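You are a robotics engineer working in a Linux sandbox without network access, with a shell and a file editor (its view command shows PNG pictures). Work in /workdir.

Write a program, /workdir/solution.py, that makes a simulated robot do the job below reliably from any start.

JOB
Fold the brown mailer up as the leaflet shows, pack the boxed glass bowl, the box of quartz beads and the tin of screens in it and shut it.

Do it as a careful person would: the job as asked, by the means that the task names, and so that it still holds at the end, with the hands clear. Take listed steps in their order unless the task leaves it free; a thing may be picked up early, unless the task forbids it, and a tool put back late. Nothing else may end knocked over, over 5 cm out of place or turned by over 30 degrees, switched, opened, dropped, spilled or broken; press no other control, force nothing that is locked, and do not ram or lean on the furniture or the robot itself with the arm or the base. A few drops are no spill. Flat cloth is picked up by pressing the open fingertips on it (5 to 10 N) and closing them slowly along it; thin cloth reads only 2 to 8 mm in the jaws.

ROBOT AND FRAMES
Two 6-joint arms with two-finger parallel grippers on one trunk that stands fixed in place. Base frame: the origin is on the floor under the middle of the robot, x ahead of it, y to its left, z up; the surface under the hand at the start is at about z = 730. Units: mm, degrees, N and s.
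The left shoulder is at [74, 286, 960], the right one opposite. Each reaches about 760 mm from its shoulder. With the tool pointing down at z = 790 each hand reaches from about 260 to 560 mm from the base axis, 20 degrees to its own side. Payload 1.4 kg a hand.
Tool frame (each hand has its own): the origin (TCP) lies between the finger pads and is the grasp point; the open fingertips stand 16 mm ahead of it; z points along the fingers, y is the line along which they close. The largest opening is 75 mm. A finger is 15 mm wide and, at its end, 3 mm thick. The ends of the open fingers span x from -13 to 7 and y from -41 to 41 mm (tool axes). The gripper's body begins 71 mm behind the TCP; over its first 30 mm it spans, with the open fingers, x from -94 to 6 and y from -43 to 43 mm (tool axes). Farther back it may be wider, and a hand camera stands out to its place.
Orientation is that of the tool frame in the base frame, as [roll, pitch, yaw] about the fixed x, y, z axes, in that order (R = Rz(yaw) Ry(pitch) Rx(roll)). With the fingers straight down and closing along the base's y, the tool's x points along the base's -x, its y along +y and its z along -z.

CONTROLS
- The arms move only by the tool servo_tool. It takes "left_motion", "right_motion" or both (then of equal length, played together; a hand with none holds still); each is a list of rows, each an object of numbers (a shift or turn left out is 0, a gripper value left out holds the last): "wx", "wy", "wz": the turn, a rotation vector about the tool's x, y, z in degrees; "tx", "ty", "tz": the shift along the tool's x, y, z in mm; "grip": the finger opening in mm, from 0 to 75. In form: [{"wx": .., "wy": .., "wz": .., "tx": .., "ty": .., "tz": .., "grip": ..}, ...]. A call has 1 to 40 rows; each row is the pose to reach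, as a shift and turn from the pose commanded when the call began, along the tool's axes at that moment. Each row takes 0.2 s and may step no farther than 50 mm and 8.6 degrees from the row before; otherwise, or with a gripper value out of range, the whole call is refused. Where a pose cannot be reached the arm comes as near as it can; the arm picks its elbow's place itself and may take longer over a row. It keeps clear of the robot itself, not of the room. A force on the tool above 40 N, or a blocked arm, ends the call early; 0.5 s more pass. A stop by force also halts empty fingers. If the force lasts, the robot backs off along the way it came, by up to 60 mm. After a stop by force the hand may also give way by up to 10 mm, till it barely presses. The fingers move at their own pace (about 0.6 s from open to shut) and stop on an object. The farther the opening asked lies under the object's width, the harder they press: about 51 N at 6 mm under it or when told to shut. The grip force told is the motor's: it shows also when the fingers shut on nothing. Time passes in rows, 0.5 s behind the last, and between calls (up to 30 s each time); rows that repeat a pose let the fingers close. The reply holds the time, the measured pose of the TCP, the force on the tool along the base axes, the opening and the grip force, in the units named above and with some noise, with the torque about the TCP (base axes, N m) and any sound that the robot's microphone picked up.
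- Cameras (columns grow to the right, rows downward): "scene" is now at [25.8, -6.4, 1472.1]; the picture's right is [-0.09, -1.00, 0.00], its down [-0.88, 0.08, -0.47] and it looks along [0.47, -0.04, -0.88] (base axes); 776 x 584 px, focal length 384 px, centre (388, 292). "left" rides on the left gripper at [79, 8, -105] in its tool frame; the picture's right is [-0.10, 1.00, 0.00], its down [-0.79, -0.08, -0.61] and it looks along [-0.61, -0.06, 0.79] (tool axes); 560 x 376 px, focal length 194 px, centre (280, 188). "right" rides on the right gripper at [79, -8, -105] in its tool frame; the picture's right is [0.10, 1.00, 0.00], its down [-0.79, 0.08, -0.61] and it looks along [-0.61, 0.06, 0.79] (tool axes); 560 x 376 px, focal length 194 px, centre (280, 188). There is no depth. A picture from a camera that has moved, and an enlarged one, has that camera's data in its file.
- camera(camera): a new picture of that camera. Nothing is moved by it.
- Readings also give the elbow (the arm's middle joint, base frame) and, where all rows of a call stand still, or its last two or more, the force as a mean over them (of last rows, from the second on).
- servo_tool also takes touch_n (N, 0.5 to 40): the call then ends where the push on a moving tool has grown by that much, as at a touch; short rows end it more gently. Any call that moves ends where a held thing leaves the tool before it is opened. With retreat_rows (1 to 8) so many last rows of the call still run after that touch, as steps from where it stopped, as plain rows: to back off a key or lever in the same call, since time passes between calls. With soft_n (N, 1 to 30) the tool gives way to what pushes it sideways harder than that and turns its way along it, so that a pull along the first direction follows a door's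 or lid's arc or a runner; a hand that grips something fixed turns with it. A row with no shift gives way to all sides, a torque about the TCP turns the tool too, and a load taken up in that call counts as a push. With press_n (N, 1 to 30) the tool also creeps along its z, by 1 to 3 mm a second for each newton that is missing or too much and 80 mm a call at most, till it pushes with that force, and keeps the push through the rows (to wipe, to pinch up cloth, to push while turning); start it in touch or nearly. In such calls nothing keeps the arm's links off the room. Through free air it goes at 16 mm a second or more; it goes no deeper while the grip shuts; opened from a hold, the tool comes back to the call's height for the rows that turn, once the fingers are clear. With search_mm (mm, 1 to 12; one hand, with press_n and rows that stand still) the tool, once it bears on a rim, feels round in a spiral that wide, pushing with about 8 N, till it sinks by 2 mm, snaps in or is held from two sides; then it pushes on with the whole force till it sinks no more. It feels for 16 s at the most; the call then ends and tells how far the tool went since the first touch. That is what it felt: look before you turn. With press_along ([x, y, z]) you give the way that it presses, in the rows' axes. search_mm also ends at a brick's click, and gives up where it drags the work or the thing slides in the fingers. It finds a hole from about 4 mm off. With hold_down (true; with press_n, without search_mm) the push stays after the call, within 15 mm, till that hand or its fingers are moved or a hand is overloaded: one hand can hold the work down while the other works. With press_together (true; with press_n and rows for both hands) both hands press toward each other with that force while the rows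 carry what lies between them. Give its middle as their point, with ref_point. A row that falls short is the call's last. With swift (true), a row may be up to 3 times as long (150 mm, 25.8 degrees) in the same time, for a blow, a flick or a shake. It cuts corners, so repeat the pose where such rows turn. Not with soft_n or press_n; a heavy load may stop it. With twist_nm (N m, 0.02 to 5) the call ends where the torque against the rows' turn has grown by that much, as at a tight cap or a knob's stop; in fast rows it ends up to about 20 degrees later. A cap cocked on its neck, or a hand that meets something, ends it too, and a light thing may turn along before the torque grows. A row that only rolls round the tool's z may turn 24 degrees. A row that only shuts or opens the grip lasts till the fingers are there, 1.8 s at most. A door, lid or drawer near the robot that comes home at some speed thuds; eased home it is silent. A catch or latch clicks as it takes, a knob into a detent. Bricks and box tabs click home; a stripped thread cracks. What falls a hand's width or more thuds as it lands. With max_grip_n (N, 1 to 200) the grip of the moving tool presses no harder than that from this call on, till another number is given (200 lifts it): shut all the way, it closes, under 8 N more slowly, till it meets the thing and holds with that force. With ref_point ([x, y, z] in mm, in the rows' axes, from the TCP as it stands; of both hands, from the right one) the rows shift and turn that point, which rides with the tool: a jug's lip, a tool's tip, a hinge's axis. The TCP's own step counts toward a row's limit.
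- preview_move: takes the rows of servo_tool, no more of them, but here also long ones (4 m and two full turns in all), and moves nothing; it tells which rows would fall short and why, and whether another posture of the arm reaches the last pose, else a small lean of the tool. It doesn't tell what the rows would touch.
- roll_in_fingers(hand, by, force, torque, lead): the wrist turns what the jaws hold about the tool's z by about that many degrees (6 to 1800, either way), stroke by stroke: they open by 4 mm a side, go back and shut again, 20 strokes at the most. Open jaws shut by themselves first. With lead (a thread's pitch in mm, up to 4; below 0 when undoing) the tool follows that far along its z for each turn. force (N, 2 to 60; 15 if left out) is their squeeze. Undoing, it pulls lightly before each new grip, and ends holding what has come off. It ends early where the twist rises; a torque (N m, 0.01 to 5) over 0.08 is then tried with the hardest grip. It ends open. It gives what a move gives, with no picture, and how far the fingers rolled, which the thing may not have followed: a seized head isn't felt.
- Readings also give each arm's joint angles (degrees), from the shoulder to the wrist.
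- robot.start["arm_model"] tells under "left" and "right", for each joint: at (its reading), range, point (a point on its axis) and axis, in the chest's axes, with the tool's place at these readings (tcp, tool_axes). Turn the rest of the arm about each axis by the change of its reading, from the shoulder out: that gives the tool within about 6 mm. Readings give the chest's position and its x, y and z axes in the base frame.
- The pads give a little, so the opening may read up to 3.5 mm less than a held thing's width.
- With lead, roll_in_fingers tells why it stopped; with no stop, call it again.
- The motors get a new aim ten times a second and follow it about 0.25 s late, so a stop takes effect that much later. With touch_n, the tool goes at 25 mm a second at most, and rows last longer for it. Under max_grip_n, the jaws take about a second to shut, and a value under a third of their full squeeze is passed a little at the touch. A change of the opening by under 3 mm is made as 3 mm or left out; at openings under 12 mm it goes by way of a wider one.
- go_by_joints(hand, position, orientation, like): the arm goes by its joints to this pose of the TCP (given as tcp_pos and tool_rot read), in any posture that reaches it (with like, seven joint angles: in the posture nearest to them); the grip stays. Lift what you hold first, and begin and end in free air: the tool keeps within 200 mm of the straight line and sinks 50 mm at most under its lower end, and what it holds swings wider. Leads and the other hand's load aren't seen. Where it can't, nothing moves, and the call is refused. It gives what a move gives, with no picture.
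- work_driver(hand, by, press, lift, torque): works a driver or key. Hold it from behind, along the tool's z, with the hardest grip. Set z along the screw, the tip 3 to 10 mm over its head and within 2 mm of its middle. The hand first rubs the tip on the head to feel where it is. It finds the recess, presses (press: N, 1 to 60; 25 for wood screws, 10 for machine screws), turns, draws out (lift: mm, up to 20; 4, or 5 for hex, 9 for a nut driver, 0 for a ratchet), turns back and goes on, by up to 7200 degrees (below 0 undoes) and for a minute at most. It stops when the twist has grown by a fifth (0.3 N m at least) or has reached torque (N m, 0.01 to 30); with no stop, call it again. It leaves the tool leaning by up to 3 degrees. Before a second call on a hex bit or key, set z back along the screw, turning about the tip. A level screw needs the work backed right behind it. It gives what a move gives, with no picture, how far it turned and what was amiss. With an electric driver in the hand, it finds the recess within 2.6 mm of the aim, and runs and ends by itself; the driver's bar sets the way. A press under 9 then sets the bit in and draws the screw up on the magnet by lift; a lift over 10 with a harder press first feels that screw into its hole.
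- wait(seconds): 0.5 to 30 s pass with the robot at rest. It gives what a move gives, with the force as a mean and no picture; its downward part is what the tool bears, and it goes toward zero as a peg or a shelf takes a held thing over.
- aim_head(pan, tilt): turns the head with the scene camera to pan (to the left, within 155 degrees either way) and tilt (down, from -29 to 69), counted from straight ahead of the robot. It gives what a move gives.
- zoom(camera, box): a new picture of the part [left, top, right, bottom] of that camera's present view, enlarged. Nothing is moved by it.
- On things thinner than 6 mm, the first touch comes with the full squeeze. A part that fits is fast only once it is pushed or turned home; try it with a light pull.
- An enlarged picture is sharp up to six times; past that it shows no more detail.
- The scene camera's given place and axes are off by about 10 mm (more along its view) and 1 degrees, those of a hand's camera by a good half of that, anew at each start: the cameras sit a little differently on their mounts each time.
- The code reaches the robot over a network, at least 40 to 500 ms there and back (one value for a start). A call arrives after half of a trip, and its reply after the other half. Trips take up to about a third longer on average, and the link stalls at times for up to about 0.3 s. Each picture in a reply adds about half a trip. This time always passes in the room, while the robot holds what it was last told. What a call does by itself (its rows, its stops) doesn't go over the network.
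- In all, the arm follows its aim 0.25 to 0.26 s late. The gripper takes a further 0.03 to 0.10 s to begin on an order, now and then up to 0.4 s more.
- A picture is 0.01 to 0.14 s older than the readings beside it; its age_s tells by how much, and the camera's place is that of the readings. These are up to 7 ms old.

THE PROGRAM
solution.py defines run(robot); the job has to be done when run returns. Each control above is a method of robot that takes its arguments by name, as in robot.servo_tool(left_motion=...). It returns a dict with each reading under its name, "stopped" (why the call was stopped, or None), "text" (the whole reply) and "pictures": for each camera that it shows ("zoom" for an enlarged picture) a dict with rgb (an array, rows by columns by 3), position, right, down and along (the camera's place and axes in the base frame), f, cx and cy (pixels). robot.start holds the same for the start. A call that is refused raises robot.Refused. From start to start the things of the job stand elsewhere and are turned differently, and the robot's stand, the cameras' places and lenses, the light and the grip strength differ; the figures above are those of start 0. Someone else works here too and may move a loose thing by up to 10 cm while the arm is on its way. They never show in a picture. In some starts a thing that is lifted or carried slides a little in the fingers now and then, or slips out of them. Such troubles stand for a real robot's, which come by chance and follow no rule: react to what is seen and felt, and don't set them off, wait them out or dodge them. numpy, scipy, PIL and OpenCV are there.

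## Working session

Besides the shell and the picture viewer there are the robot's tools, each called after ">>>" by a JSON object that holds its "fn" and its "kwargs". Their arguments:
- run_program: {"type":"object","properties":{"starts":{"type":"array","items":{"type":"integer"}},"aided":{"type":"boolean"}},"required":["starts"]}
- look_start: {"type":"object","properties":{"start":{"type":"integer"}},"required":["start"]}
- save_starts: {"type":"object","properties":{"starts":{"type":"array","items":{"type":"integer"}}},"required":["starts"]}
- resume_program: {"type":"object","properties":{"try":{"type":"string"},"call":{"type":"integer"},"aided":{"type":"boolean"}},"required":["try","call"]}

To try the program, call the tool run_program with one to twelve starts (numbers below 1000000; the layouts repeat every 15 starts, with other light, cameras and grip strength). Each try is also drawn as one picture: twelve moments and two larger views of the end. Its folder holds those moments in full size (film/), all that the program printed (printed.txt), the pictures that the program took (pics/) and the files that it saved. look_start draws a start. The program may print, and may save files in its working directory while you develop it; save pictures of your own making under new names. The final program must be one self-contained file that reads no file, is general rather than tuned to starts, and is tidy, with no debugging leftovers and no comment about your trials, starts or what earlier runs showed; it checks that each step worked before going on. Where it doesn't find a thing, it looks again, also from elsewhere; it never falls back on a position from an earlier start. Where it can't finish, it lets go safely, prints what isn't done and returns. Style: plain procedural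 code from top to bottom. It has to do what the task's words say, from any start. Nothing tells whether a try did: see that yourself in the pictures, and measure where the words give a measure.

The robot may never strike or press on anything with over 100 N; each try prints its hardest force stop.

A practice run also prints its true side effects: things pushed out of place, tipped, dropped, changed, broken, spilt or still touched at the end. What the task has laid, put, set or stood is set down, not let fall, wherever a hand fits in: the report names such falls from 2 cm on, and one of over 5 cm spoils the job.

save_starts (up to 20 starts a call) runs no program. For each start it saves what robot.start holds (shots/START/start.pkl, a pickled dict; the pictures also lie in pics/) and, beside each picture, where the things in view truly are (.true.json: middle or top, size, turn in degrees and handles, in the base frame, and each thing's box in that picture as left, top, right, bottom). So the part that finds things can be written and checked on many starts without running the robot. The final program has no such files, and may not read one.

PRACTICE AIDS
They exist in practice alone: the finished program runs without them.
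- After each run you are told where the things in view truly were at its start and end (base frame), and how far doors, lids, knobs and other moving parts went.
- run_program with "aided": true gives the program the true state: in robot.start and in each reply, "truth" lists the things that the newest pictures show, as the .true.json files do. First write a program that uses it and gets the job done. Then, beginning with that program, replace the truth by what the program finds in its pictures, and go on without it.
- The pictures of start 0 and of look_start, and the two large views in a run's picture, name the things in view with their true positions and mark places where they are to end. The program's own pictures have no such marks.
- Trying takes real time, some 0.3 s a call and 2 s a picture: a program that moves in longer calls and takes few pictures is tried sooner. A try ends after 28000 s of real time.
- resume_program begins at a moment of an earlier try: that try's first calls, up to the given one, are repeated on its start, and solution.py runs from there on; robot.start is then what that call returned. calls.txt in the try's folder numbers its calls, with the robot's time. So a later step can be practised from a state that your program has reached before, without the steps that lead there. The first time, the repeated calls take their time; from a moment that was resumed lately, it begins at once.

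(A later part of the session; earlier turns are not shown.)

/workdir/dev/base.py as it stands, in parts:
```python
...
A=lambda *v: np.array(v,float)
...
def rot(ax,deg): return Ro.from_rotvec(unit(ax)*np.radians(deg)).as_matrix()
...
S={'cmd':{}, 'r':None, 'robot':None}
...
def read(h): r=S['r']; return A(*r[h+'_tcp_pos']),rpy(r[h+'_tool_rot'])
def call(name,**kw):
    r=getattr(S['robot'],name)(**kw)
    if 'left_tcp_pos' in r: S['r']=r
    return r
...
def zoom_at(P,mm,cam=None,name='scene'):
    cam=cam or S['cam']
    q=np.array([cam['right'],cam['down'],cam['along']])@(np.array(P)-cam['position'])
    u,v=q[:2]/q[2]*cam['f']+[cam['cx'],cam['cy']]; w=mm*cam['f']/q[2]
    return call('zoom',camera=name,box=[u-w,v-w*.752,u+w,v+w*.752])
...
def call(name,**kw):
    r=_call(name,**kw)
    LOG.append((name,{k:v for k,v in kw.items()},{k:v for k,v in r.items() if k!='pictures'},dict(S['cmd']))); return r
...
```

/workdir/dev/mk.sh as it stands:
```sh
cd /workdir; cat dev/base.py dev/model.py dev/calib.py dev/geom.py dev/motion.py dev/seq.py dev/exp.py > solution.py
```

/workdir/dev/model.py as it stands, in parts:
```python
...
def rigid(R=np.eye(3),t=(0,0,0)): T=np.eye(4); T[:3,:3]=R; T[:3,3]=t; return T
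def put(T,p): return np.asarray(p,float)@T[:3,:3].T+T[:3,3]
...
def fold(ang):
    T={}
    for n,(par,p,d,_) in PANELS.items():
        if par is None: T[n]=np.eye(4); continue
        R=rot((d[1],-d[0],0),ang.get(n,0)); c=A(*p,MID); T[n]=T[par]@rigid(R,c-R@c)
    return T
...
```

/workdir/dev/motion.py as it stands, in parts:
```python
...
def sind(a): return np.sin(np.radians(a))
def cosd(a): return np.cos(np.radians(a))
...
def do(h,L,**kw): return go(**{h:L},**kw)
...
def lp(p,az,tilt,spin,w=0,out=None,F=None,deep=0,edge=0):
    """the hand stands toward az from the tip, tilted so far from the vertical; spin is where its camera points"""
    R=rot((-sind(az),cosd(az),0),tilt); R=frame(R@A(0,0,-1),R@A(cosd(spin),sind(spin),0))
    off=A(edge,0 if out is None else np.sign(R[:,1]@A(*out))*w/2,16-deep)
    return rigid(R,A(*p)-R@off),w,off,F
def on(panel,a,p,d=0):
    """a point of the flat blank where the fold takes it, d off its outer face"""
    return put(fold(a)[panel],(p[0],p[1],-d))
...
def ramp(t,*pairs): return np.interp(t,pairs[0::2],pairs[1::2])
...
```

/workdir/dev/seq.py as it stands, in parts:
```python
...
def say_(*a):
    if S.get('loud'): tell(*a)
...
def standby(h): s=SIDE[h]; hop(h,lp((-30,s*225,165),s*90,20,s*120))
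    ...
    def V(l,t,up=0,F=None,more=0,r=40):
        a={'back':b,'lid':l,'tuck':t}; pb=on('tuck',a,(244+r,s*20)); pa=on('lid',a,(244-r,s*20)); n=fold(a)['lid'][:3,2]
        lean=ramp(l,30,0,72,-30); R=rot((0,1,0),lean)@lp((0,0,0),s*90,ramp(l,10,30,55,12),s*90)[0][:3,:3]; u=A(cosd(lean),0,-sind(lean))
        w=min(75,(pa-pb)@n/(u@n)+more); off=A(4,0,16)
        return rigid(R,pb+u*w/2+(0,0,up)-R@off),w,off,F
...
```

```bash
cd /workdir; cat dev/seq.py; echo ------; cat dev/exp.py; echo -----; cat dev/exp_full.py
```

```text
SIDE={'left':1,'right':-1}; OTHER={'left':'right','right':'left'}; LR={'left':'L','right':'R'}
def say_(*a):
    if S.get('loud'): tell(*a)
def hold_side(h,x=-10,y=0,N=13): s=SIDE[h]; hold(h,(x,s*y),s*122,24,s*92,N)
def moved(p,d,w=None): return (rigid(t=A(*d))@p[0],p[1] if w is None else w,p[2],None)
def standby(h): s=SIDE[h]; hop(h,lp((-30,s*225,165),s*90,20,s*120))
def look(): S['B']=truth_frame()
def brace(h,F): return S['held',h](3,A(0,0,-S['weight',h])+F)
def prise(h,W,n,N,top,step):
    for attempt in range(5):
        do(h,[W(0,7,8),W(0,7,0,(0,0,-4))]); go(**{h:W(0,F=n*N+(0,0,-3)),OTHER[h]:brace(OTHER[h],-n*N/2)},step=5)
        for lo,a in ((0,top/3),(top/3,top)):
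            path=[W(t,F=n*N) for t in np.linspace(lo,a,5)[1:]]; do(h,path,step=step)
            ok=(tip(h)-put(path[-1][0],path[-1][2]))@n<14
            say_(a,h)
            if not ok: break
        say_(f'prise {a:.0f} {ok}',h)
        if ok:
            call('wait',seconds=3); do(h,[W(t,ramp(t,0,8,top/2,8,top,0)) for t in np.linspace(top,0,7)[:-1]]); go(**{h:W(0,8,1),OTHER[h]:brace(OTHER[h],0)}); say_('rest',h); return True
        do(h,[W(a,0,10),W(a,12,10),W(0,12,20)]); S['B']=truth_frame()
    raise Done('prise')
def back_wall():
    hold('right',(-28,-70),-124,52,-57,12)
    n=A(-.945,-.326,0)
    def W(a,gap=0,up=0,F=None):
        p=on('wingL',{'back':a},(227,115),-1.5)-n*(2.5+gap)+(0,0,up-1.5)
        az=ramp(a,35,134,80,90)
        return lp(p,az,ramp(a,35,27,135,38),az,F=F,edge=7)
    hop('left',W(0,7,50)); prise('left',W,n,7,33,3)
    F=lambda a:n*ramp(a,30,6,60,3,135,1.3)+(0,0,ramp(a,90,0,135,-1.3))
    go(left=W(6,0,-15,F(0)),step=5); go(left=[W(a,0,-15,F(a)) for a in range(9,135,4)],step=8); say_('over','left')
    call('wait',seconds=10); go(left=[W(a,0,-15) for a in range(130,60,-10)]+[moved(W(70,5),(10,70,20))]); say_('off','left'); standby('left')
def tipped(axis,point,a): R=rot(axis,a); return rigid(R,A(*point)-R@A(*point))
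def lid_grip(a,w,F=None,o=None,M=np.eye(4)):
    T,_,off,_=grasp(fold({'back':o or a})['lid'],(0,0),40,w,flip=-1); R=T[:3,:3]
    return M@rigid(R,put(fold({'back':a})['lid'],(205,84,1.5))-R@off),w,off,F
def take_lid(o):
    a0=ang('back'); o=max(o,a0); hop('left',moved(lid_grip(a0,50,o=o),(0,70,20))); go(left=lid_grip(a0,50,o=o))
    go(left=[lid_grip(a0,30,o=o),lid_grip(o-2,20,o=o)]+[lid_grip(o,0)]*3,step=8); say_('grip','left'); return o
def hold_lid():
    look(); hold_side('right',-10,10); take_lid(88)
    go(left=lid_grip(93,0,(0,0,-6)),step=6); unhold('right',20); do('right',moved(S['held','right'](20),(-25,-60,110))); standby('right'); say_('upright','left')
def let_lid(a):
    go(left=[lid_grip(a,w,o=max(a,86)) for w in (0,20,45,45)]); go(left=moved(lid_grip(a,45,o=max(a,86)),(0,70,20))); standby('left')
def carry(goal,b0,b1):
    a=where(S['B']); path=[]
    for t in np.linspace(0,1,8)[1:]:
        S['B']=box_frame(*(a+(A(*goal)-a)*t)); T,w,off,F=lid_grip(b0+(b1-b0)*t,0,(0,0,-1.5)); path.append((*cmd_of('left',T,off,F),w))
    move({'left':path},step=10)
def front_crease(goal):
    look(); b=take_lid(76); unhold('right',90); standby('right'); carry(goal,b,84); say_('carried','left'); look()
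    hold('right',(-73,-10),-125,45,-110,12)
    G=lambda a,F=None:lid_grip(ramp(a,0,84,40,70),0,F,M=tipped((0,-1,0),(-61.5,0,1.5),a))
    for lo,a in ((0,12),(12,25),(25,50)):
        go(left=[G(t,F=rot((0,-1,0),t)@A(-1,0,2.5)) for t in np.linspace(lo,a,5)[1:]],step=6); say_(a,'left')
    call('wait',seconds=8)
    go(left=[G(t) for t in (40,32,26)],step=8); unhold('right',15); do('right',moved(S['held','right'](15),(-30,-70,60))); go(left=[G(t) for t in (16,8,0)],step=8); let_lid(82); standby('right'); say_('off','left')
def front_wall():
    look(); h='right'; n=A(1,0,0); a0=ang('front')
    def W(a,gap=0,up=0,F=None):
        lap=ramp(a,a0,min(20,63*sind(a0)-5),90,11)
        p=on('front',{'front':a},(-124.3,-62),0)-n*(2.5+gap)+(0,0,up-lap); q=on('front',{'front':a},(-111,-62),1.5+gap); k=ramp(a,90,0,120,1)
        return lp(p*(1-k)+q*k,-118,34,-85,F=F,edge=7)
    hop(h,W(a0,12,70)); look(); hold('left',(7,-9),124,28,150,13); say_('hold','left')
    F=lambda a:n*ramp(a,a0,3,45,4,90,4,130,3,146,4)+(0,0,ramp(a,a0,1.5,90,0,130,-4,146,-12))
    do(h,[W(a0,12,20),W(a0,12)]); do(h,W(a0,F=F(a0)),step=5); say_(a0,h)
    for lo,A0 in ((a0,45),(45,60),(60,90),(90,120),(120,132),(132,138),(138,143),(143,150)):
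        do(h,[W(a,F=F(a)) for a in np.linspace(lo,A0,4)[1:]],step=4); say_(A0,h)
    call('wait',seconds=12); say_('w',h); do(h,[W(a) for a in range(140,70,-10)]+[W(75,10),moved(W(75,10),(0,-30,50))],step=10); say_('off',h); standby('right'); unhold('left'); standby('left')
def ear(h,wall,top):
    look(); s=SIDE[h]; name=wall[0]+'ear'+LR[h]; a0=ang(wall)
    way={'front':((95,54,120),(92,50,110),(88,45,100)),'back':((95,55,140),(95,52,100),(105,50,85))}[wall]
    def W(a,d=3,N=0):
        az,tilt,spin=[np.interp(a,(0,65,130),v) for v in zip(*way)]; an={wall:a0,name:a}
        n=fold(an)[name][:3,2]; p=on(name,an,(75 if wall=='back' else -74,s*ramp(a,0,142,130,136)),3)-(d-3)*unit(n*(1,1,0))
        return lp(p,s*az,tilt,s*spin,F=n*N)
    p=W(0,18); hop(h,moved(p,(0,s*60,50))); do(h,p)
    for lo,A0 in ((0,20),(20,40),(40,80),(80,top)):
        do(h,[W(a,3,2) for a in np.linspace(lo,A0,4)],step=6); say_(A0,h)
    call('wait',seconds=5)
    do(h,[W(a) for a in range(top-20,60,-20)]+[W(55,10)]); do(h,moved(W(55,10),(0,s*70,50))); standby(h); say_('off',h)
def chain(al,th,s): n='L' if s>0 else 'R'; return {'outer'+n:al,'top'+n:th/2,'inner'+n:th/2}
def side_crease(h):
    look(); s=SIDE[h]; g=OTHER[h]; hold(h,(-10,s*128),s*92,52,s*160,11); b0=ang('front')
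    def G(a,b,w,F=None):
        c=A(0,s*98,1.5); R=rot((-s,0,0),a); M=rigid(R,c-R@c)
        o=R@lp((0,0,0),-s*90,44,-s*90)[0][:3,:3]; off=A(0,0,16)
        return rigid(o,put(M@fold({'front':b})['front'],(-102,-s*55,1.5))-o@off),w,off,F
    hop(g,moved(G(0,b0,36),(0,-s*40,50))); do(g,G(0,b0,36)); do(g,[G(0,b0+5,20),G(0,85,0),G(0,85,0),G(0,85,0)]); say_('grip',g)
    for lo,a in ((0,12),(12,25),(25,36)):
        do(g,[G(t,85,0,F=rot((-s,0,0),t)@A(0,s*1,1.5)) for t in np.linspace(lo,a,5)[1:]],step=6); say_(a,g)
    call('wait',seconds=5)
    do(g,[G(t,85,0) for t in (30,22,16)],step=8); unhold(h,25); do(h,moved(S['held',h](25),(0,s*60,60))); do(g,[G(t,85,0) for t in (8,0)]+[G(0,b0+5,20),G(0,b0,36),G(0,b0,36),moved(G(0,b0,36),(0,-s*40,50))],step=8); standby(g); standby(h); say_('off',g)
def roll(h):
    s=SIDE[h]; L=LR[h]; a0=ang('outer'+L)
    def U(a,th,r,w=0,d=3,N=0):
        an=chain(a,th,s); k=a+th
        return lp(on('inner'+L,an,(ramp(k,30,-10,80,-28),s*(168.3+r)),d),s*ramp(k,20,90,90,125,150,155,200,180),ramp(k,15,45,90,27,150,19,200,16),s*ramp(k,0,150,90,180),w,out=(0,-s,0),F=fold(an)['inner'+L][:3,2]*N)
    hop(h,U(a0+20,0,100)); do(h,[U(a0,0,82,0,12),U(a0,0,50,0,12)],step=10); say_('under',h)
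    for lo,A0 in ((a0,30),(30,60),(60,86)):
        do(h,[U(a,0,ramp(a,20,50,60,25),0,3,1.5) for a in np.linspace(lo,A0,4)],step=6); say_(A0,h)
    do(h,U(86,8,45,10,4,1.5),step=6)
    for th in (20,40,60,80,100,120):
        do(h,[U(91,t,45,ramp(th,20,10,60,70),ramp(t,0,4,90,1),3) for t in (th-10,th)],step=5); say_(th,h)
    do(h,[U(90,t,45,ramp(t,120,70,140,45,155,32),0) for t in (130,140,148,155)],step=5); say_(155,h)
    seat(h)
def seat(h):
    G=lambda w,z=0,F=None:wall_grip(h,w,z,F)
    for i in range(4):
        do(h,[G(26,6)]*2+[G(0,8)]*6,step=5,max_grip_n=200); say_('hard',h); print(S['r'][h+'_width'])
        if S['r'][h+'_width']<10.5: break
    do(h,[G(0,8)]*5,max_grip_n=6); say_('eased',h)
    do(h,[G(0,z) for z in (6,4,2,0,-2,-2)]); say_('down',h); print(S['r'][h+'_width'])
    do(h,[G(30,2)]*4,max_grip_n=200); say_('open',h)
def wall_grip(h,w,z=0,F=None): return lp((-28,SIDE[h]*94.7,24+z),180,16,180,w,F=F)
def front_grip(h,w,F=None): s=SIDE[h]; return lp((-61.5,s*25,30),s*90,40,s*90,w,F=F)
def hold_front(h):
    look(); s=SIDE[h]; hop(h,moved(front_grip(h,36),(0,s*40,70))); do(h,front_grip(h,36)); do(h,[front_grip(h,0)]*4); do(h,front_grip(h,0,(0,0,-8)),step=5); say_('front grip',h)
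def let_front(h):
    s=SIDE[h]; do(h,[front_grip(h,w) for w in (0,20,36,36)]); do(h,[moved(front_grip(h,36),(0,s*30,45)),moved(front_grip(h,36),(0,s*130,60))]); standby(h)
ITEMS={'boxed glass bowl':(62,38,24,-52),'tin of screens':(44,44,17,0),'box of quartz beads':(50,36,18,51)}
def pack(name):
    look(); L,W,H,Y=ITEMS[name]; t=[t for t in S['r']['truth'] if t['name']==name][0]; c=put(np.linalg.inv(S['B']),t['centre']); h='right'
    yaw=t['yaw']-where(S['B'])[2]; azs=[yaw+90,yaw-90] if L>W else range(0,360,20)
    P=lambda az,z,w:lp((c[0],c[1],z),az,22,az,w,deep=8)
    az=max(azs,key=lambda az:ik(h,*cmd_of(h,P(az,12,0)[0]))[1]); print(az,ik(h,*cmd_of(h,P(az,12,0)[0])))
    hop(h,P(az,110,75)); do(h,[P(az,40,75),P(az,12,75)],step=15); do(h,[P(az,12,0)]*2,max_grip_n=20); do(h,P(az,110,0),step=15); print(S['r'][h+'_width'])
    Q=lambda z,w:lp((0,Y,z+3),-90,22,-90,w,deep=8)
    hop(h,moved(Q(110,0),(-70,-130-Y,0))); do(h,[moved(Q(110,0),(-30,0,0)),Q(90,0)]); do(h,[Q(30,0),Q(11,0)],step=10); w=S['r'][h+'_width']; do(h,[Q(11,w+10)]*3,max_grip_n=200); do(h,[Q(40,w+8),Q(90,w+8),moved(Q(110,w+8),(-40,0,0)),moved(Q(110,w+8),(-70,-130-Y,0))]); standby(h)
    t=[t for t in S['r']['truth'] if t['name']==name]; print(name,t and put(np.linalg.inv(S['B']),t[0]['centre']))
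def shove(goal):
    look(); h='right'; a=where(S['B']); hop(h,moved(wall_grip(h,30),(-15,0,70))); do(h,wall_grip(h,30,10)); do(h,[wall_grip(h,0,10)]*3); path=[]
    for t in np.linspace(0,1,8)[1:]:
        S['B']=box_frame(*(a+(A(*goal)-a)*t)); T,w,off,F=wall_grip(h,0,10,(0,0,1)); path.append((*cmd_of(h,T,off,F),w))
    move({h:path},step=10); do(h,[wall_grip(h,30,10)]*3+[moved(wall_grip(h,30),(-15,0,70))]); standby(h); look(); print(where(S['B']))
def tuck_grip(h,a,w,F=None,lid=0): s=SIDE[h]; return grasp(fold({'back':S['back'],'lid':lid,'tuck':a})['tuck'],(279,s*60),s*55,w,flip=S['flip']*s,F=F)
def take_tuck(h,flip=-1):
    S['flip']=flip; look(); S['back']=ang('back'); s=SIDE[h]; hop(h,moved(tuck_grip(h,0,40),(0,s*50,40))); do(h,tuck_grip(h,0,40)); do(h,[tuck_grip(h,0,0)]*3); say_('tuck grip',h); print(S['r'][h+'_width'])
def let_tuck(h,a=0):
    s=SIDE[h]; G=tuck_grip(h,a,30); do(h,[G]*3); do(h,moved(G,-60*G[0][:3,2])); standby(h)
def wing(h,top=120,az=45):
    s=SIDE[h]; name='wing'+LR[h]; b0=ang('back')
    def G(a,w=0): return grasp(fold({'back':b0,name:a})[name],(200,s*116),s*az,w,flip=s)
    hop(h,moved(G(0,40),(0,s*40,50))); do(h,G(0,40)); do(h,[G(0)]*3); say_('grip',h); print(S['r'][h+'_width'])
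    do(h,[G(a) for a in np.linspace(0,top,13)[1:]]); say_(top,h); call('wait',seconds=5)
    do(h,[G(a) for a in np.linspace(top,70,5)[1:]]); p=G(70,24); do(h,[p]*3); do(h,moved(p,-65*p[0][:3,2])); say_('off',h)
    C=lambda y,w,back,F=None:grasp(fold({'back':b0})['lid'],(189,s*y),s*68,w,flip=s,d=w/2-back,F=F)
    hop(h,C(135,52,9)); do(h,C(105,52,9))
    for y,w,back in ((85,48,8),(72,41,6),(62,33,4),(50,27,2),(37,27,2)): do(h,C(y,w,back,(0,-s*3,0)),step=5); say_(y,h)
    print(S['r'][h+'_width']); call('wait',seconds=10); say_('w',h)
    do(h,[C(50,27,2),C(62,37,5),C(75,48,8),C(135,52,9)],step=12); standby(h); say_('off',h)
def wall_hold(h,w,F=None): return lp((-18,SIDE[h]*94.7,42),180,42,180,w,F=F)
def tuck(h='left',top=86):
    g=OTHER[h]; hop(g,moved(wall_hold(g,30),(-50,0,60))); do(g,wall_hold(g,30)); do(g,[wall_hold(g,0)]*3); do(g,wall_hold(g,0,(0,0,-5))); say_('hold',g)
    for lo,A0 in ((0,20),(20,45),(45,70),(70,top)):
        do(h,[tuck_grip(h,a,0,(2,0,0)) for a in np.linspace(lo,A0,5)[1:]]); say_(A0,h)
    call('wait',seconds=10); say_('w',h); do(h,[tuck_grip(h,a,0) for a in (75,65,55)]); let_tuck(h,55); say_('off',h)
    do(g,[wall_hold(g,30)]*3+[moved(wall_hold(g,30),(-50,0,60))]); standby(g)
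def shut(h='left'):
    look(); s=SIDE[h]; l0,t0,b=ang('lid'),ang('tuck'),ang('back')
    def V(l,t,up=0,F=None,more=0,r=40):
        a={'back':b,'lid':l,'tuck':t}; pb=on('tuck',a,(244+r,s*20)); pa=on('lid',a,(244-r,s*20)); n=fold(a)['lid'][:3,2]
        lean=ramp(l,30,0,72,-30); R=rot((0,1,0),lean)@lp((0,0,0),s*90,ramp(l,10,30,55,12),s*90)[0][:3,:3]; u=A(cosd(lean),0,-sind(lean))
        w=min(75,(pa-pb)@n/(u@n)+more); off=A(4,0,16)
        return rigid(R,pb+u*w/2+(0,0,up)-R@off),w,off,F
    hop(h,moved(V(l0,t0,25,more=16),(0,s*80,10))); do(h,V(l0,t0,25,more=16)); do(h,V(l0,t0,3,more=12),step=8); say_('on',h)
    way=[(l0,t0),(l0,80),(l0,100),(l0,118),(15,118),(30,118),(45,118),(58,118),(65,118),(72,118)]
    for p,q in zip(way,way[1:]):
        do(h,[V(l,t,F=(0,0,ramp(l,24,-5,45,-3)),more=ramp(t,50,12,110,0)) for l,t in np.linspace(p,q,4)[1:]],step=5); say_(q,h); print(S['r'][h+'_width'])
    zoom_at(put(S['B'],(0,0,80)),150)
    p=V(72,118); do(h,[moved(p,(-12,0,8),p[1]+25)]*2); say_('open',h); do(h,moved(p,(-25,0,70),p[1]+25)); say_('up',h)
    P=lambda l,up=0,F=None:lp(on('lid',{'back':b,'lid':l},(222,s*10),up),s*130,15,s*130,F=F)
    do(h,moved(P(60),(0,0,40))); do(h,P(60,5))
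    for l in (70,80,90): do(h,P(l,0,(0,0,-4)),step=4); say_(l,h)
    do(h,P(92,0,(0,0,-10)),step=4); call('wait',seconds=15); say_('w',h); do(h,P(90,70)); standby(h); say_('off',h); call('wait',seconds=20); say_('end',h)
def press_top(h):
    s=SIDE[h]; P=lambda z,F=None:lp((-15,s*93,z),180,15,s*100,F=F)
    hop(h,moved(P(100),(-20,0,0))); do(h,P(72))
    for N in (8,14,20): do(h,P(66,(0,0,-N)),step=3); say_(N,h)
    do(h,moved(P(100),(-20,0,0))); standby(h); say_('off',h)
------
def main(robot):
    setup(robot,0,(403,23,-2)); S['ang']={'front': 88.8, 'fearR': 89.5, 'fearL': 89.5, 'outerR': 89.6, 'outerL': 89.6, 'back': 88.8, 'bearL': 89.5, 'bearR': 89.5, 'innerR': 90, 'innerL': 90.0, 'topR': 89.4, 'topL': 89.3,'wingL':86,'wingR':92,'tuck':48}
    call('wait',seconds=.5); S['loud']=1; S['told']=dict(S['ang']); S['strict']=1
    shut('left'); zoom_at(put(S['B'],(0,0,50)),150)
-----
def main(robot):
    setup(robot); drag((362,150,8)); S['strict']=1; back_wall(); front_crease((400,120,0)); front_wall(); S['loud']=0
    for h in HANDS[::-1]:
        look(); hold_side(OTHER[h],-10,20); ear(h,'front',145); ear(h,'back',145); unhold(OTHER[h]); standby(OTHER[h])
    print('CALL',len(LOG),where(S['B']),S['ang']);
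    side_crease('left'); side_crease('right'); print('CALL',len(LOG),S['ang']); S['loud']=1; S['told']=dict(S['ang']); hold_lid(); roll('right'); let_lid(90); zoom_at(put(S['B'],(0,0,50)),200)
```

```bash
cd /workdir; python3 - <<'E'
s=open('dev/seq.py').read()
a=s.index("    zoom_at(put(S['B'],(0,0,80)),150)"); b=s.index("def press_top")
s=s[:a]+'''    p=V(72,114); Xa=put(np.linalg.inv(fold({'back':b,'lid':72})['lid']),put(p[0],p[2])+A(cosd(30),0,sind(30))*p[1]/2)[0]; print('Xa',Xa,p[1])
    def P(l,lean,w,F=None,up=0):
        R=rot((0,1,0),lean)@lp((0,0,0),s*90,12,s*90)[0][:3,:3]; u=A(cosd(lean),0,-sind(lean)); off=A(4,0,16)-R.T@u*-w/2
        return rigid(R,on('lid',{'back':b,'lid':l},(Xa,s*20),up)-R@off),w,off,F
    do(h,[P(72+4*t,-30+20*t,p[1]+(75-p[1])*t,(0,0,-4)) for t in np.linspace(0,1,9)[1:]],step=5); say_('open',h)
    for l in (80,85,90): do(h,P(l,ramp(l,76,-10,85,5),75,(0,0,-4)),step=4); say_(l,h)
    do(h,P(91,5,75,(0,0,-10)),step=4); say_('p',h); call('wait',seconds=15); say_('w',h); do(h,P(90,5,75,up=70)); say_('up',h); standby(h); say_('off',h); call('wait',seconds=30); say_('end',h)
'''+s[b:]
s=s.replace("way=[(l0,t0),(l0,80),(l0,100),(l0,118),(15,118),(30,118),(45,118),(58,118),(65,118),(72,118)]","way=[(l0,t0),(l0,80),(l0,100),(l0,112),(15,112),(30,112),(45,112),(58,114),(65,114),(72,114)]")
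open('dev/seq.py','w').write(s)
E
sh dev/mk.sh
```

```text
(no output)
```

>>> {"fn": "resume_program", "kwargs": {"try": "079_start0", "call": 318, "aided": true}}

```text
start 0: the program ran to its end; ended at 946 s after 23 calls; force stops 0; side effects: none; picture: runs/081_start0/film.png
truly, at the start (base frame, mm): brown mailer middle [441.0, 68.0, 731.0], turned -83.0 degrees; boxed glass bowl middle [322.0, -175.0, 742.0], turned 13.0 degrees; brown mailer inside top [445.0, 68.0, 733.0], turned -83.0 degrees; box of quartz beads middle [299.0, -296.0, 739.0], turned -43.0 degrees; tin of screens middle [421.0, -313.0, 739.0], turned -63.0 degrees; brown mailer front wall middle [349.0, 57.0, 731.0], turned to 0.0 degrees (shut 90.0, open 0.0); brown mailer right front ear middle [364.0, -65.0, 731.0], turned to -0.0 degrees (shut 90.0, open 0.0); brown mailer left front ear middle [336.0, 178.0, 731.0], turned to -0.0 degrees (shut 90.0, open 0.0); brown mailer right inner wall middle [464.0, -130.0, 731.0], turned to 0.0 degrees (shut 90.0, open 0.0); brown mailer right wall top middle [460.0, -96.0, 731.0], turned to 0.0 degrees (shut 90.0, open 0.0); brown mailer right outer wall middle [456.0, -62.0, 731.0], turned to 0.0 degrees (shut 90.0, open 0.0); brown mailer left outer wall middle [426.0, 197.0, 731.0], turned to 0.0 degrees (shut 90.0, open 0.0); brown mailer left wall top middle [422.0, 231.0, 731.0], turned to 0.0 degrees (shut 90.0, open 0.0); mailer leaflet middle [649.0, -285.0, 863.0], turned -90.0 degrees; brown mailer back wall middle [534.0, 78.0, 731.0], turned to -0.0 degrees (shut 90.0, open 0.0); brown mailer left inner wall middle [418.0, 265.0, 731.0], turned to 0.0 degrees (shut 90.0, open 0.0)
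truly, at the end (base frame, mm): brown mailer middle [399.0, 24.0, 731.0], turned -91.0 degrees; boxed glass bowl middle [395.0, -30.0, 745.0], turned -1.0 degrees; brown mailer inside top [403.0, 24.0, 733.0], turned -91.0 degrees; tin of screens middle [395.0, 26.0, 742.0], turned 81.0 degrees; brown mailer left wall top middle [400.0, 119.0, 795.0], turned to 89.0 degrees (shut 90.0, open 0.0); brown mailer right wall top middle [397.0, -71.0, 795.0], turned to 87.2 degrees (shut 90.0, open 0.0); brown mailer left outer wall middle [400.0, 123.0, 763.0], turned to 89.6 degrees (shut 90.0, open 0.0); brown mailer left front ear middle [366.0, 120.0, 762.0], turned to 89.5 degrees (shut 90.0, open 0.0); brown mailer left lid wing middle [400.0, 111.0, 769.0], turned to 89.1 degrees (shut 90.0, open 0.0); brown mailer left inner wall middle [400.0, 115.0, 764.0], turned to 90.4 degrees (shut 90.0, open 0.0); brown mailer right outer wall middle [397.0, -75.0, 763.0], turned to 89.6 degrees (shut 90.0, open 0.0); brown mailer right front ear middle [362.0, -70.0, 762.0], turned to 89.5 degrees (shut 90.0, open 0.0); brown mailer right inner wall middle [397.0, -67.0, 764.0], turned to 92.2 degrees (shut 90.0, open 0.0); brown mailer right lid wing middle [397.0, -62.0, 769.0], turned to 91.6 degrees (shut 90.0, open 0.0); brown mailer lid middle [399.0, 24.0, 792.0], turned to 91.0 degrees (shut 90.0, open 0.0); brown mailer front wall middle [337.0, 25.0, 763.0], turned to 89.2 degrees (shut 90.0, open 0.0)
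truly, parts that move: brown mailer front wall turns from 90 (shut) to 0 (open) degrees: 0 at the start, 0 to 89.7 on the way, 89.2 at the end; brown mailer right front ear turns from 90 (shut) to 0 (open) degrees: -0 at the start, -0 to 89.5 on the way, 89.5 at the end; brown mailer left front ear turns from 90 (shut) to 0 (open) degrees: -0 at the start, -0 to 89.5 on the way, 89.5 at the end; brown mailer right inner wall turns from 90 (shut) to 0 (open) degrees: 0 at the start, 0 to 92.2 on the way, 92.2 at the end; brown mailer right wall top turns from 90 (shut) to 0 (open) degrees: 0 at the start, 0 to 87.2 on the way, 87.2 at the end; brown mailer right outer wall turns from 90 (shut) to 0 (open) degrees: 0 at the start, 0 to 89.6 on the way, 89.6 at the end; brown mailer left outer wall turns from 90 (shut) to 0 (open) degrees: 0 at the start, 0 to 89.6 on the way, 89.6 at the end; brown mailer left wall top turns from 90 (shut) to 0 (open) degrees: 0 at the start, 0 to 89 on the way, 89 at the end
on l [ 54.  19. 214.] F [ 8. -2.  3.] box[403, 23, 731],-2,0 
(0.7, 80) l [ 41.  22. 189.] F [ 3. -1.  5.] tuck=78 lid=6  
45.6
(0.7, 100) l [ 37.  23. 175.] F [-4.  1.  4.] tuck=100 lid=7  
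42.6
(0.7, 112) l [ 36.  22. 166.] F [ 1. -1.  7.] tuck=114  
39.6
(15, 112) l [ 19.  22. 155.] F [ 5. -1.  5.] back=91 tuck=117 lid=12  
40.0
(30, 112) l [  4.  21. 139.] F [2. 0. 6.] tuck=119 lid=22  
44.8
(45, 112) l [-14.  21. 120.] F [1. 1. 3.] wingL=87 lid=39  
45.0
(58, 114) l [-29.  22.  95.] F [ 1. -1.  2.] tuck=110 lid=59  
47.2
(65, 114) l [-31.  22.  84.] F [ 0. -1.  4.] tuck=107 lid=67 box[405, 23, 731],-2,0 
47.8
(72, 114) l [-32.  22.  75.] F [-0. -1.  7.] lid=73 box[406, 23, 731],-3,0 
51.2
Xa 195.73740727299347 51.0596773145887
MOVED 14 [406, 23] -3 -> [399, 24] -1 ['shut:586', 'do:320', 'go:318']
open l [-3. 19. 86.] F [-3.  3.  4.] tuck=102 lid=68 box[399, 24, 731],-1,0 
80 l [-6. 20. 79.] F [-3.  2.  4.] wingL=89 tuck=100 lid=75  
85 l [-8. 20. 72.] F [-4.  2.  2.] tuck=97 lid=82  
90 l [-7. 21. 67.] F [ 0. -1.  4.] tuck=92 lid=87  
p l [-8. 21. 62.] F [-1.  1.  6.] tuck=89 lid=91  
w l [-8. 21. 62.] F [ 1. -1.  6.]  
up l [ -9.  21. 133.] F [-4.  2. -1.]  
off l [ -1. 245. 155.] F [ 2.  0. -1.]  
end l [ -1. 245. 156.] F [ 2. -0. -0.]
```

View /workdir/runs/081_start0/film.png

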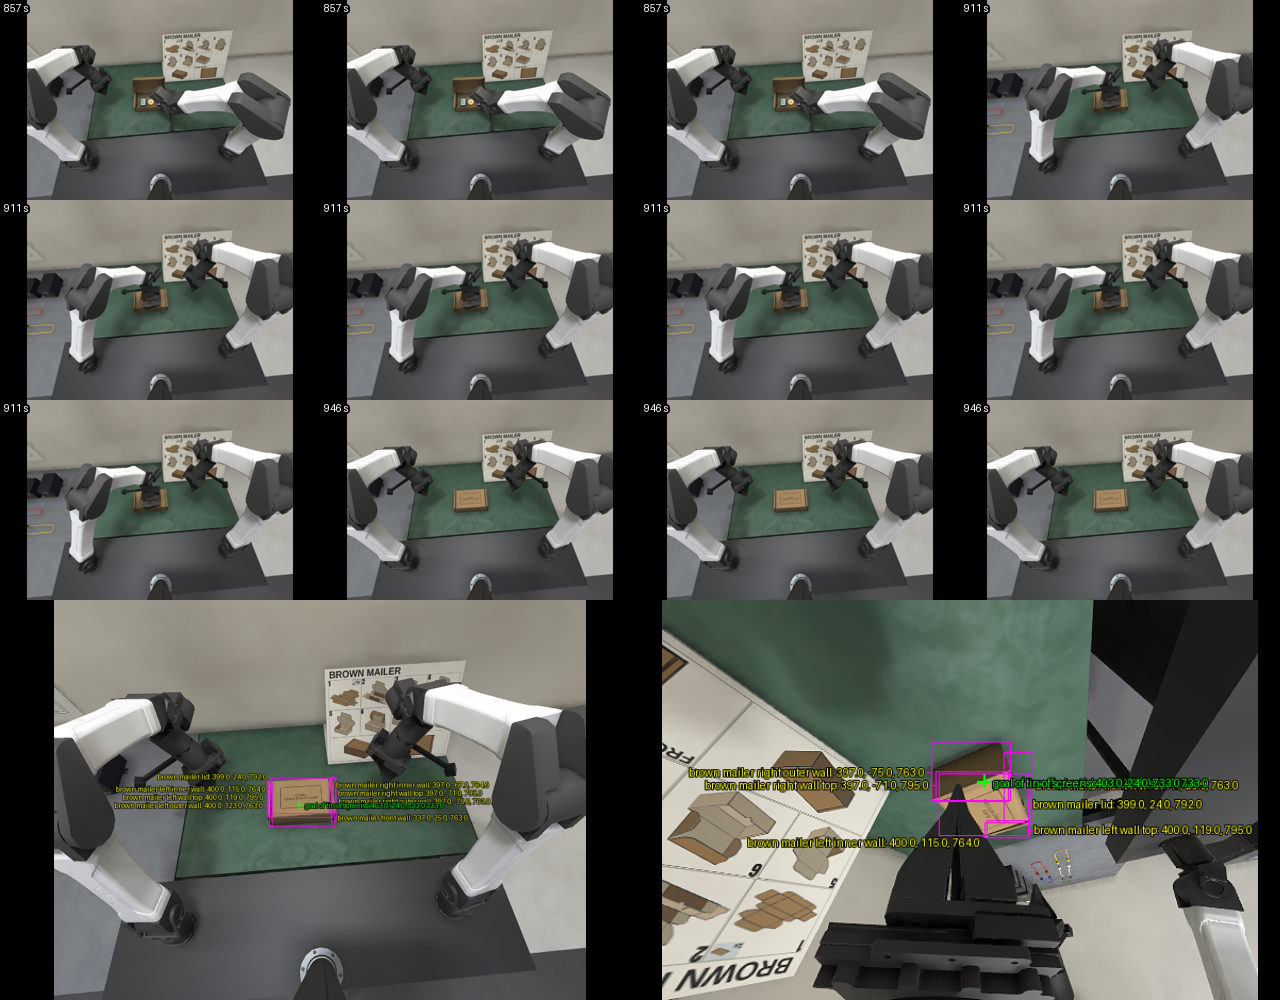

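```bash
cd /workdir; mkdir -p src; cp solution.py dev/solution_081.py; cat dev/opt.py dev/dry.py dev/t_cal2.py; ls shots/3 shots/3/pics runs/081_start0 runs/081_start0/pics | head -60; tail -5 runs/081_start0/calls.txt; python3 - <<'E'
import cv2,numpy as np,pickle
ims=[pickle.load(open(f'/workdir/shots/{s}/start.pkl','rb'))['pictures']['scene']['rgb'] for s in range(15)]
print([i.shape for i in ims])
for s in range(15):
    st=pickle.load(open(f'/workdir/shots/{s}/start.pkl','rb')); p=st['pictures']['scene']; print(s,round(p['f']),np.round(p['position']),st['head pan, tilt'],st['left_tcp_pos'],st['right_tcp_pos'],round(st['pictures']['left']['f']))
ims=[cv2.resize(i[60:440,60:700],(400,238),interpolation=cv2.INTER_AREA) for i in ims]+[np.zeros((238,400,3),'u1')]
cv2.imwrite('/tmp/a.png',np.vstack([np.hstack(ims[i*4:i*4+4]) for i in range(4)])[...,::-1])
E
```

```text
# offline orientation search (not part of the solution)
exec(open('/workdir/dev/lib.py').read())
BS=[(345,110,5),(345,190,18),(410,110,18),(410,190,8)]
_inv={}
def panels_of(a):
    k=tuple(sorted(a.items()))
    if k not in _inv: _inv[k]=[(n,np.linalg.inv(F),np.array(PANELS[n][3])) for n,F in fold(a).items()]
    return _inv[k]
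def margins(frames,Bs=BS,skip=14,free=()):
    o={}
    def low(k,v,i):
        if k not in o or v<o[k][0]: o[k]=(v,i)
    for i,(a,hands) in enumerate(frames):
        for j,b in enumerate(Bs):
            B=box_frame(*b); bl={}
            for h,(T,w,off,*_) in hands.items():
                G=B@T; q,m=ik(h,G[:3,3],G[:3,:3]); k='q4' if abs(88-abs(q[3])-m)<.01 else 'q5' if abs(88-abs(q[4])-m)<.01 else 'q6' if abs(118-abs(q[5])-m)<.01 else 'reach'
                low(h[0]+':'+k,m-4,(i,j)); c=bl[h]=arm_balls(h,G,w)
                low(h[0]+':body',(np.hypot(np.maximum(c[:,0]-150,0),np.maximum(c[:,2]-893,0))-c[:,3]).min()-12,(i,j))
                P=put(np.linalg.inv(B),c[:,:3]); k=np.linalg.norm(P-put(T,off),axis=1)>skip
                if j: k[:-15]=False
                P,r=P[k],c[k,3]; far=np.clip(np.linalg.norm(P-put(T,off),axis=1)/50,.25,1)
                low(h[0]+':table',((P[:,2]-r)/far).min(),(i,j))
                for n,I,poly in panels_of(a):
                    if (h[0]+':'+n) in free: continue
                    q=P@I[:3,:3].T+I[:3,3]; dz=np.maximum(abs(q[:,2]-1.5)-1.5,0); s=(dz-r<25)&((q[:,:2]>poly.min(0)-r[:,None]-25)&(q[:,:2]<poly.max(0)+r[:,None]+25)).all(1)
                    if s.any(): low(h[0]+':'+n,((np.hypot(poly_dist(poly,q[s,:2]),dz[s])-r[s])/far[s]).min(),(i,j))
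            if len(bl)==2:
                x,y=[c[c[:,3]>6.5] for c in bl.values()]; low('gap',(cdist(x[:,:3],y[:,:3])-x[:,3:]-y[:,3]).min()-12,(i,j))
    return o
def report(tag,frames,near=12,**kw):
    o=margins(frames,**kw); print(tag,*[f'{k}={v:.0f}@{w[0]},{w[1]}' for k,(v,w) in sorted(o.items(),key=lambda t:t[1]) if v<near])
def search(tag,make,x0,sig,pull=.5,gens=25,pop=16,seed=0,cap=15,**kw):
    rng=np.random.default_rng(seed); x0,sig=A(*x0),A(*sig); m=x0.copy(); s=sig.copy()
    def f(x):
        v=np.array([v for v,_ in margins(make(*x),**kw).values()]+[cap]); return 3*np.log(np.exp(-v/3).sum())+pull*(((x-x0)/(sig+1e-9))**2).mean()
    best=(f(m),m)
    for g in range(gens):
        X=m+s*rng.standard_normal((pop,len(m))); X[0]=best[1]; c=np.array([f(x) for x in X]); E=X[np.argsort(c)[:pop//4]]
        if c.min()<best[0]: best=(c.min(),E[0])
        s=.75*s+.25*np.sqrt(((E-m)**2).mean(0)); m=E.mean(0)
    report(f'{tag} {best[1].round().astype(int).tolist()}',make(*best[1]),**kw); return best[1]
# dry run of the ops with an ideal robot: margins only
exec(open('/workdir/dev/lib.py').read()); exec(open('/workdir/dev/seq.py').read())
class Fake:
    def __init__(s): s.P={h:PARK[h] for h in HANDS}; s.w={h:0 for h in HANDS}; s.tr=[]; s.start=s.reply()
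    def reply(s):
        r={'stopped':None,'text':'','pictures':{}}
        for h in HANDS: r.update({h+'_tcp_pos':s.P[h][0],h+'_tool_rot':to_rpy(s.P[h][1]),h+'_width':s.w[h],h+'_ft_force':[0,0,0]})
        return r
    def servo_tool(s,**kw):
        P0=dict(s.P); n=len(kw.get('left_motion') or kw.get('right_motion')); tag=[f.name for f in traceback.extract_stack() if f.name in OPS][-1:]
        for i in range(n):
            for h in HANDS:
                if h+'_motion' in kw:
                    d=kw[h+'_motion'][i]; P,R=P0[h]; s.P[h]=(P+R@A(d['tx'],d['ty'],d['tz']),R@Ro.from_rotvec([d['wx'],d['wy'],d['wz']],degrees=True).as_matrix()); s.w[h]=d.get('grip',s.w[h])
            if i%3==0 or i==n-1: s.tr.append((dict(s.P),dict(s.w),len(LOG)))
        return s.reply()
    def wait(s,**k): return s.reply()
    zoom=camera=wait
OPS=()
_on,_lp,_go=on,lp,go; TAG={}; KEEP=[]; CARD={}
def on(panel,a,p,d=0): TAG['last']=(panel,dict(a)); return _on(panel,a,p,d)
def lp(*a,**k):
    r=_lp(*a,**k); KEEP.append(r[0])
    if 'last' in TAG: TAG[id(r[0])]=TAG.pop('last')
    return r
def go(left=None,right=None,**kw):
    for h,L in (('left',left),('right',right)):
        for p in (L if isinstance(L,list) else [L] if L else []):
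            if id(p[0]) in TAG and CARD.get('on'):
                n,a=TAG[id(p[0])]; a={**S['ang'],**a}
                for k,v in card_gaps(h,S['B'],p[0],p[1],a,16).items():
                    k=h[0]+'~'+k; v+=4
                    if k not in CARD or v<CARD[k][0]: CARD[k]=(v,len(LOG))
    return _go(left,right,**kw)
def truth_frame(): return S['B']
def zoom_at(*a): pass
def dry(tag,f,ang0,Bs,near=10):
    import io,contextlib
    for b in Bs:
        R=Fake(); S.clear(); S['cmd']={}; LOG.clear(); begin(R); S['err']={h:np.zeros(18) for h in HANDS}; S['B']=box_frame(*b); S['ang']=dict(ang0)
        with contextlib.redirect_stdout(io.StringIO()) as out:
            for h in HANDS: standby(h)
            R.tr=[]; LOG.clear(); TAG.clear(); CARD.clear(); CARD['on']=b==Bs[0]; f()
        o={k:(v[0]-4+5,v[1]) for k,v in CARD.items() if k!='on'}
        def low(k,v,i):
            if k not in o or v<o[k][0]: o[k]=(v,i)
        for P,w,i in R.tr:
            bl={}
            for h in HANDS:
                q,m=ik(h,*P[h]); k='q4' if abs(88-abs(q[3])-m)<.01 else 'q5' if abs(88-abs(q[4])-m)<.01 else 'q6' if abs(118-abs(q[5])-m)<.01 else 'reach'
                low(h[0]+':'+k,m,i); c=bl[h]=arm_balls(h,rigid(P[h][1],P[h][0]),w[h])
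                low(h[0]+':body',(np.hypot(np.maximum(c[:,0]-150,0),np.maximum(c[:,2]-893,0))-c[:,3]).min()-12,i)
                if h=='right':
                    k=c[:,1]<10; low('xmax',560-(c[k,0]+c[k,3]-.7*(c[k,2]-c[k,3]-730)).max() if k.any() else 99,i)
            x,y=[c[c[:,3]>6.5] for c in bl.values()]; low('gap',(cdist(x[:,:3],y[:,:3])-x[:,3:]-y[:,3]).min()-12,i)
        print(tag,b,*[f'{k}={v:.0f}@{i}' for k,(v,i) in o.items() if v<near],*[l[5:] for l in out.getvalue().split('\n') if l.startswith('NEAR')][:3],sep='  ')
for f in ('base','model','calib'): exec(open(f'/workdir/dev/{f}.py').read())
import sys
np.set_printoptions(precision=2,suppress=True,linewidth=200)
for run in sys.argv[1:]:
    B,res=pickle.load(open(f'/workdir/runs/{run}/fit.pkl','rb')); log=pickle.load(open(f'/workdir/runs/{run}/cal.pkl','rb')); E={}
    for h in HANDS:
        views=[(rigid(rpy(r[h+'_tool_rot']),r[h+'_tcp_pos']),pic,T) for hh,r,pic,cmd,T,n,rms,dd in res if hh==h and n>100]
        pics=[l[2] for l in log if l[0]==h]; tip=find_tip(pics)
        err,e=fit_errors(h,views,None,pics[0]); M=mount(views[0][1],views[0][0],err)
        d=M[:3,:3]@A((tip[0]+.5-280)/194.1,(tip[1]+.5-188)/194.1,1); hit=M[:3,3]+d*(16-M[2,3])/d[2]
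        print(run,h,'tip',tip,find_tip(pics[:5]),'hit',hit,'rms',e.std(0)); 
        err,e=fit_errors(h,views,tip,pics[0]); print('   ',err,e.std(0)); E[h]=err
        for k in (4,6,8):
            o=[]
            for s in range(3):
                e2,_=fit_errors(h,views[s*8:s*8+k],tip,pics[0])
                o+=[put(true_tool(h,T,e2),(0,0,16))-put(true_tool(h,T,err),(0,0,16)) for T,_,_ in views]
            print('   ',k,np.sqrt(np.mean(np.square(o),0)),np.abs(o).max(0))
    pickle.dump(E,open(f'/workdir/runs/{run}/err.pkl','wb'))
runs/081_start0:
calls.txt
film
film.png
log.pkl
pics
printed.txt
solution.py

runs/081_start0/pics:
400_zoom.json
400_zoom.png

shots/3:
pics
start.pkl

shots/3/pics:
000_left.json
000_left.png
000_left.true.json
000_right.json
000_right.png
000_right.true.json
000_scene.json
000_scene.png
000_scene.true.json
337 910.7 s wait
338 912.2 s servo_tool
339 914.5 s servo_tool
340 945.3 s wait
341 945.7 s zoom
[(584, 776, 3), (584, 776, 3), (584, 776, 3), (584, 776, 3), (584, 776, 3), (584, 776, 3), (584, 776, 3), (584, 776, 3), (584, 776, 3), (584, 776, 3), (584, 776, 3), (584, 776, 3), (584, 776, 3), (584, 776, 3), (584, 776, 3)]
0 384 [  26.   -6. 1472.] [-5.1, 62.1] [270.4, 46.5, 941.6] [334.3, -210.0, 941.9] 194
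1 318 [  19.    3. 1469.] [2.8, 66.1] [254.8, 96.5, 1019.5] [306.0, -134.5, 970.1] 194
2 394 [  29.    6. 1478.] [4.8, 59.0] [347.1, 233.4, 996.1] [324.2, -79.1, 943.2] 194
3 304 [  40.   26. 1495.] [17.1, 47.0] [320.9, 231.8, 992.6] [286.4, -424.1, 979.5] 194
4 320 [  29.   22. 1480.] [16.2, 57.1] [392.5, 325.2, 943.0] [291.3, -410.7, 990.2] 194
5 338 [  24.  -18. 1475.] [-14.3, 61.4] [271.3, 29.2, 967.9] [334.5, -298.4, 972.3] 194
6 294 [  16.  -14. 1468.] [-12.5, 67.3] [327.2, 72.5, 941.5] [329.5, -217.8, 1002.9] 194
7 298 [  25.   30. 1479.] [22.8, 58.0] [303.4, 252.3, 965.9] [387.9, -418.5, 937.5] 194
8 388 [  20.  -22. 1473.] [-18.6, 62.9] [272.8, 29.2, 941.5] [288.9, -269.7, 1001.4] 194
9 394 [  26.   -0. 1474.] [-0.4, 61.9] [362.4, 160.0, 941.9] [275.5, -441.5, 1007.2] 194
10 356 [  21.   17. 1472.] [14.1, 63.7] [301.5, 143.0, 992.3] [251.9, -471.7, 967.3] 194
11 357 [  25.   -4. 1474.] [-3.5, 62.2] [318.9, 98.8, 943.0] [238.8, -484.8, 994.0] 194
12 303 [  34.   10. 1482.] [7.4, 55.5] [296.8, 153.0, 999.5] [282.2, -432.6, 965.6] 194
13 302 [  21.   -9. 1471.] [-7.9, 64.8] [314.8, 112.8, 941.9] [346.5, -240.9, 979.9] 194
14 329 [  26.  -19. 1476.] [-14.7, 60.0] [327.6, 64.3, 943.3] [339.3, -202.2, 942.9] 194
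```

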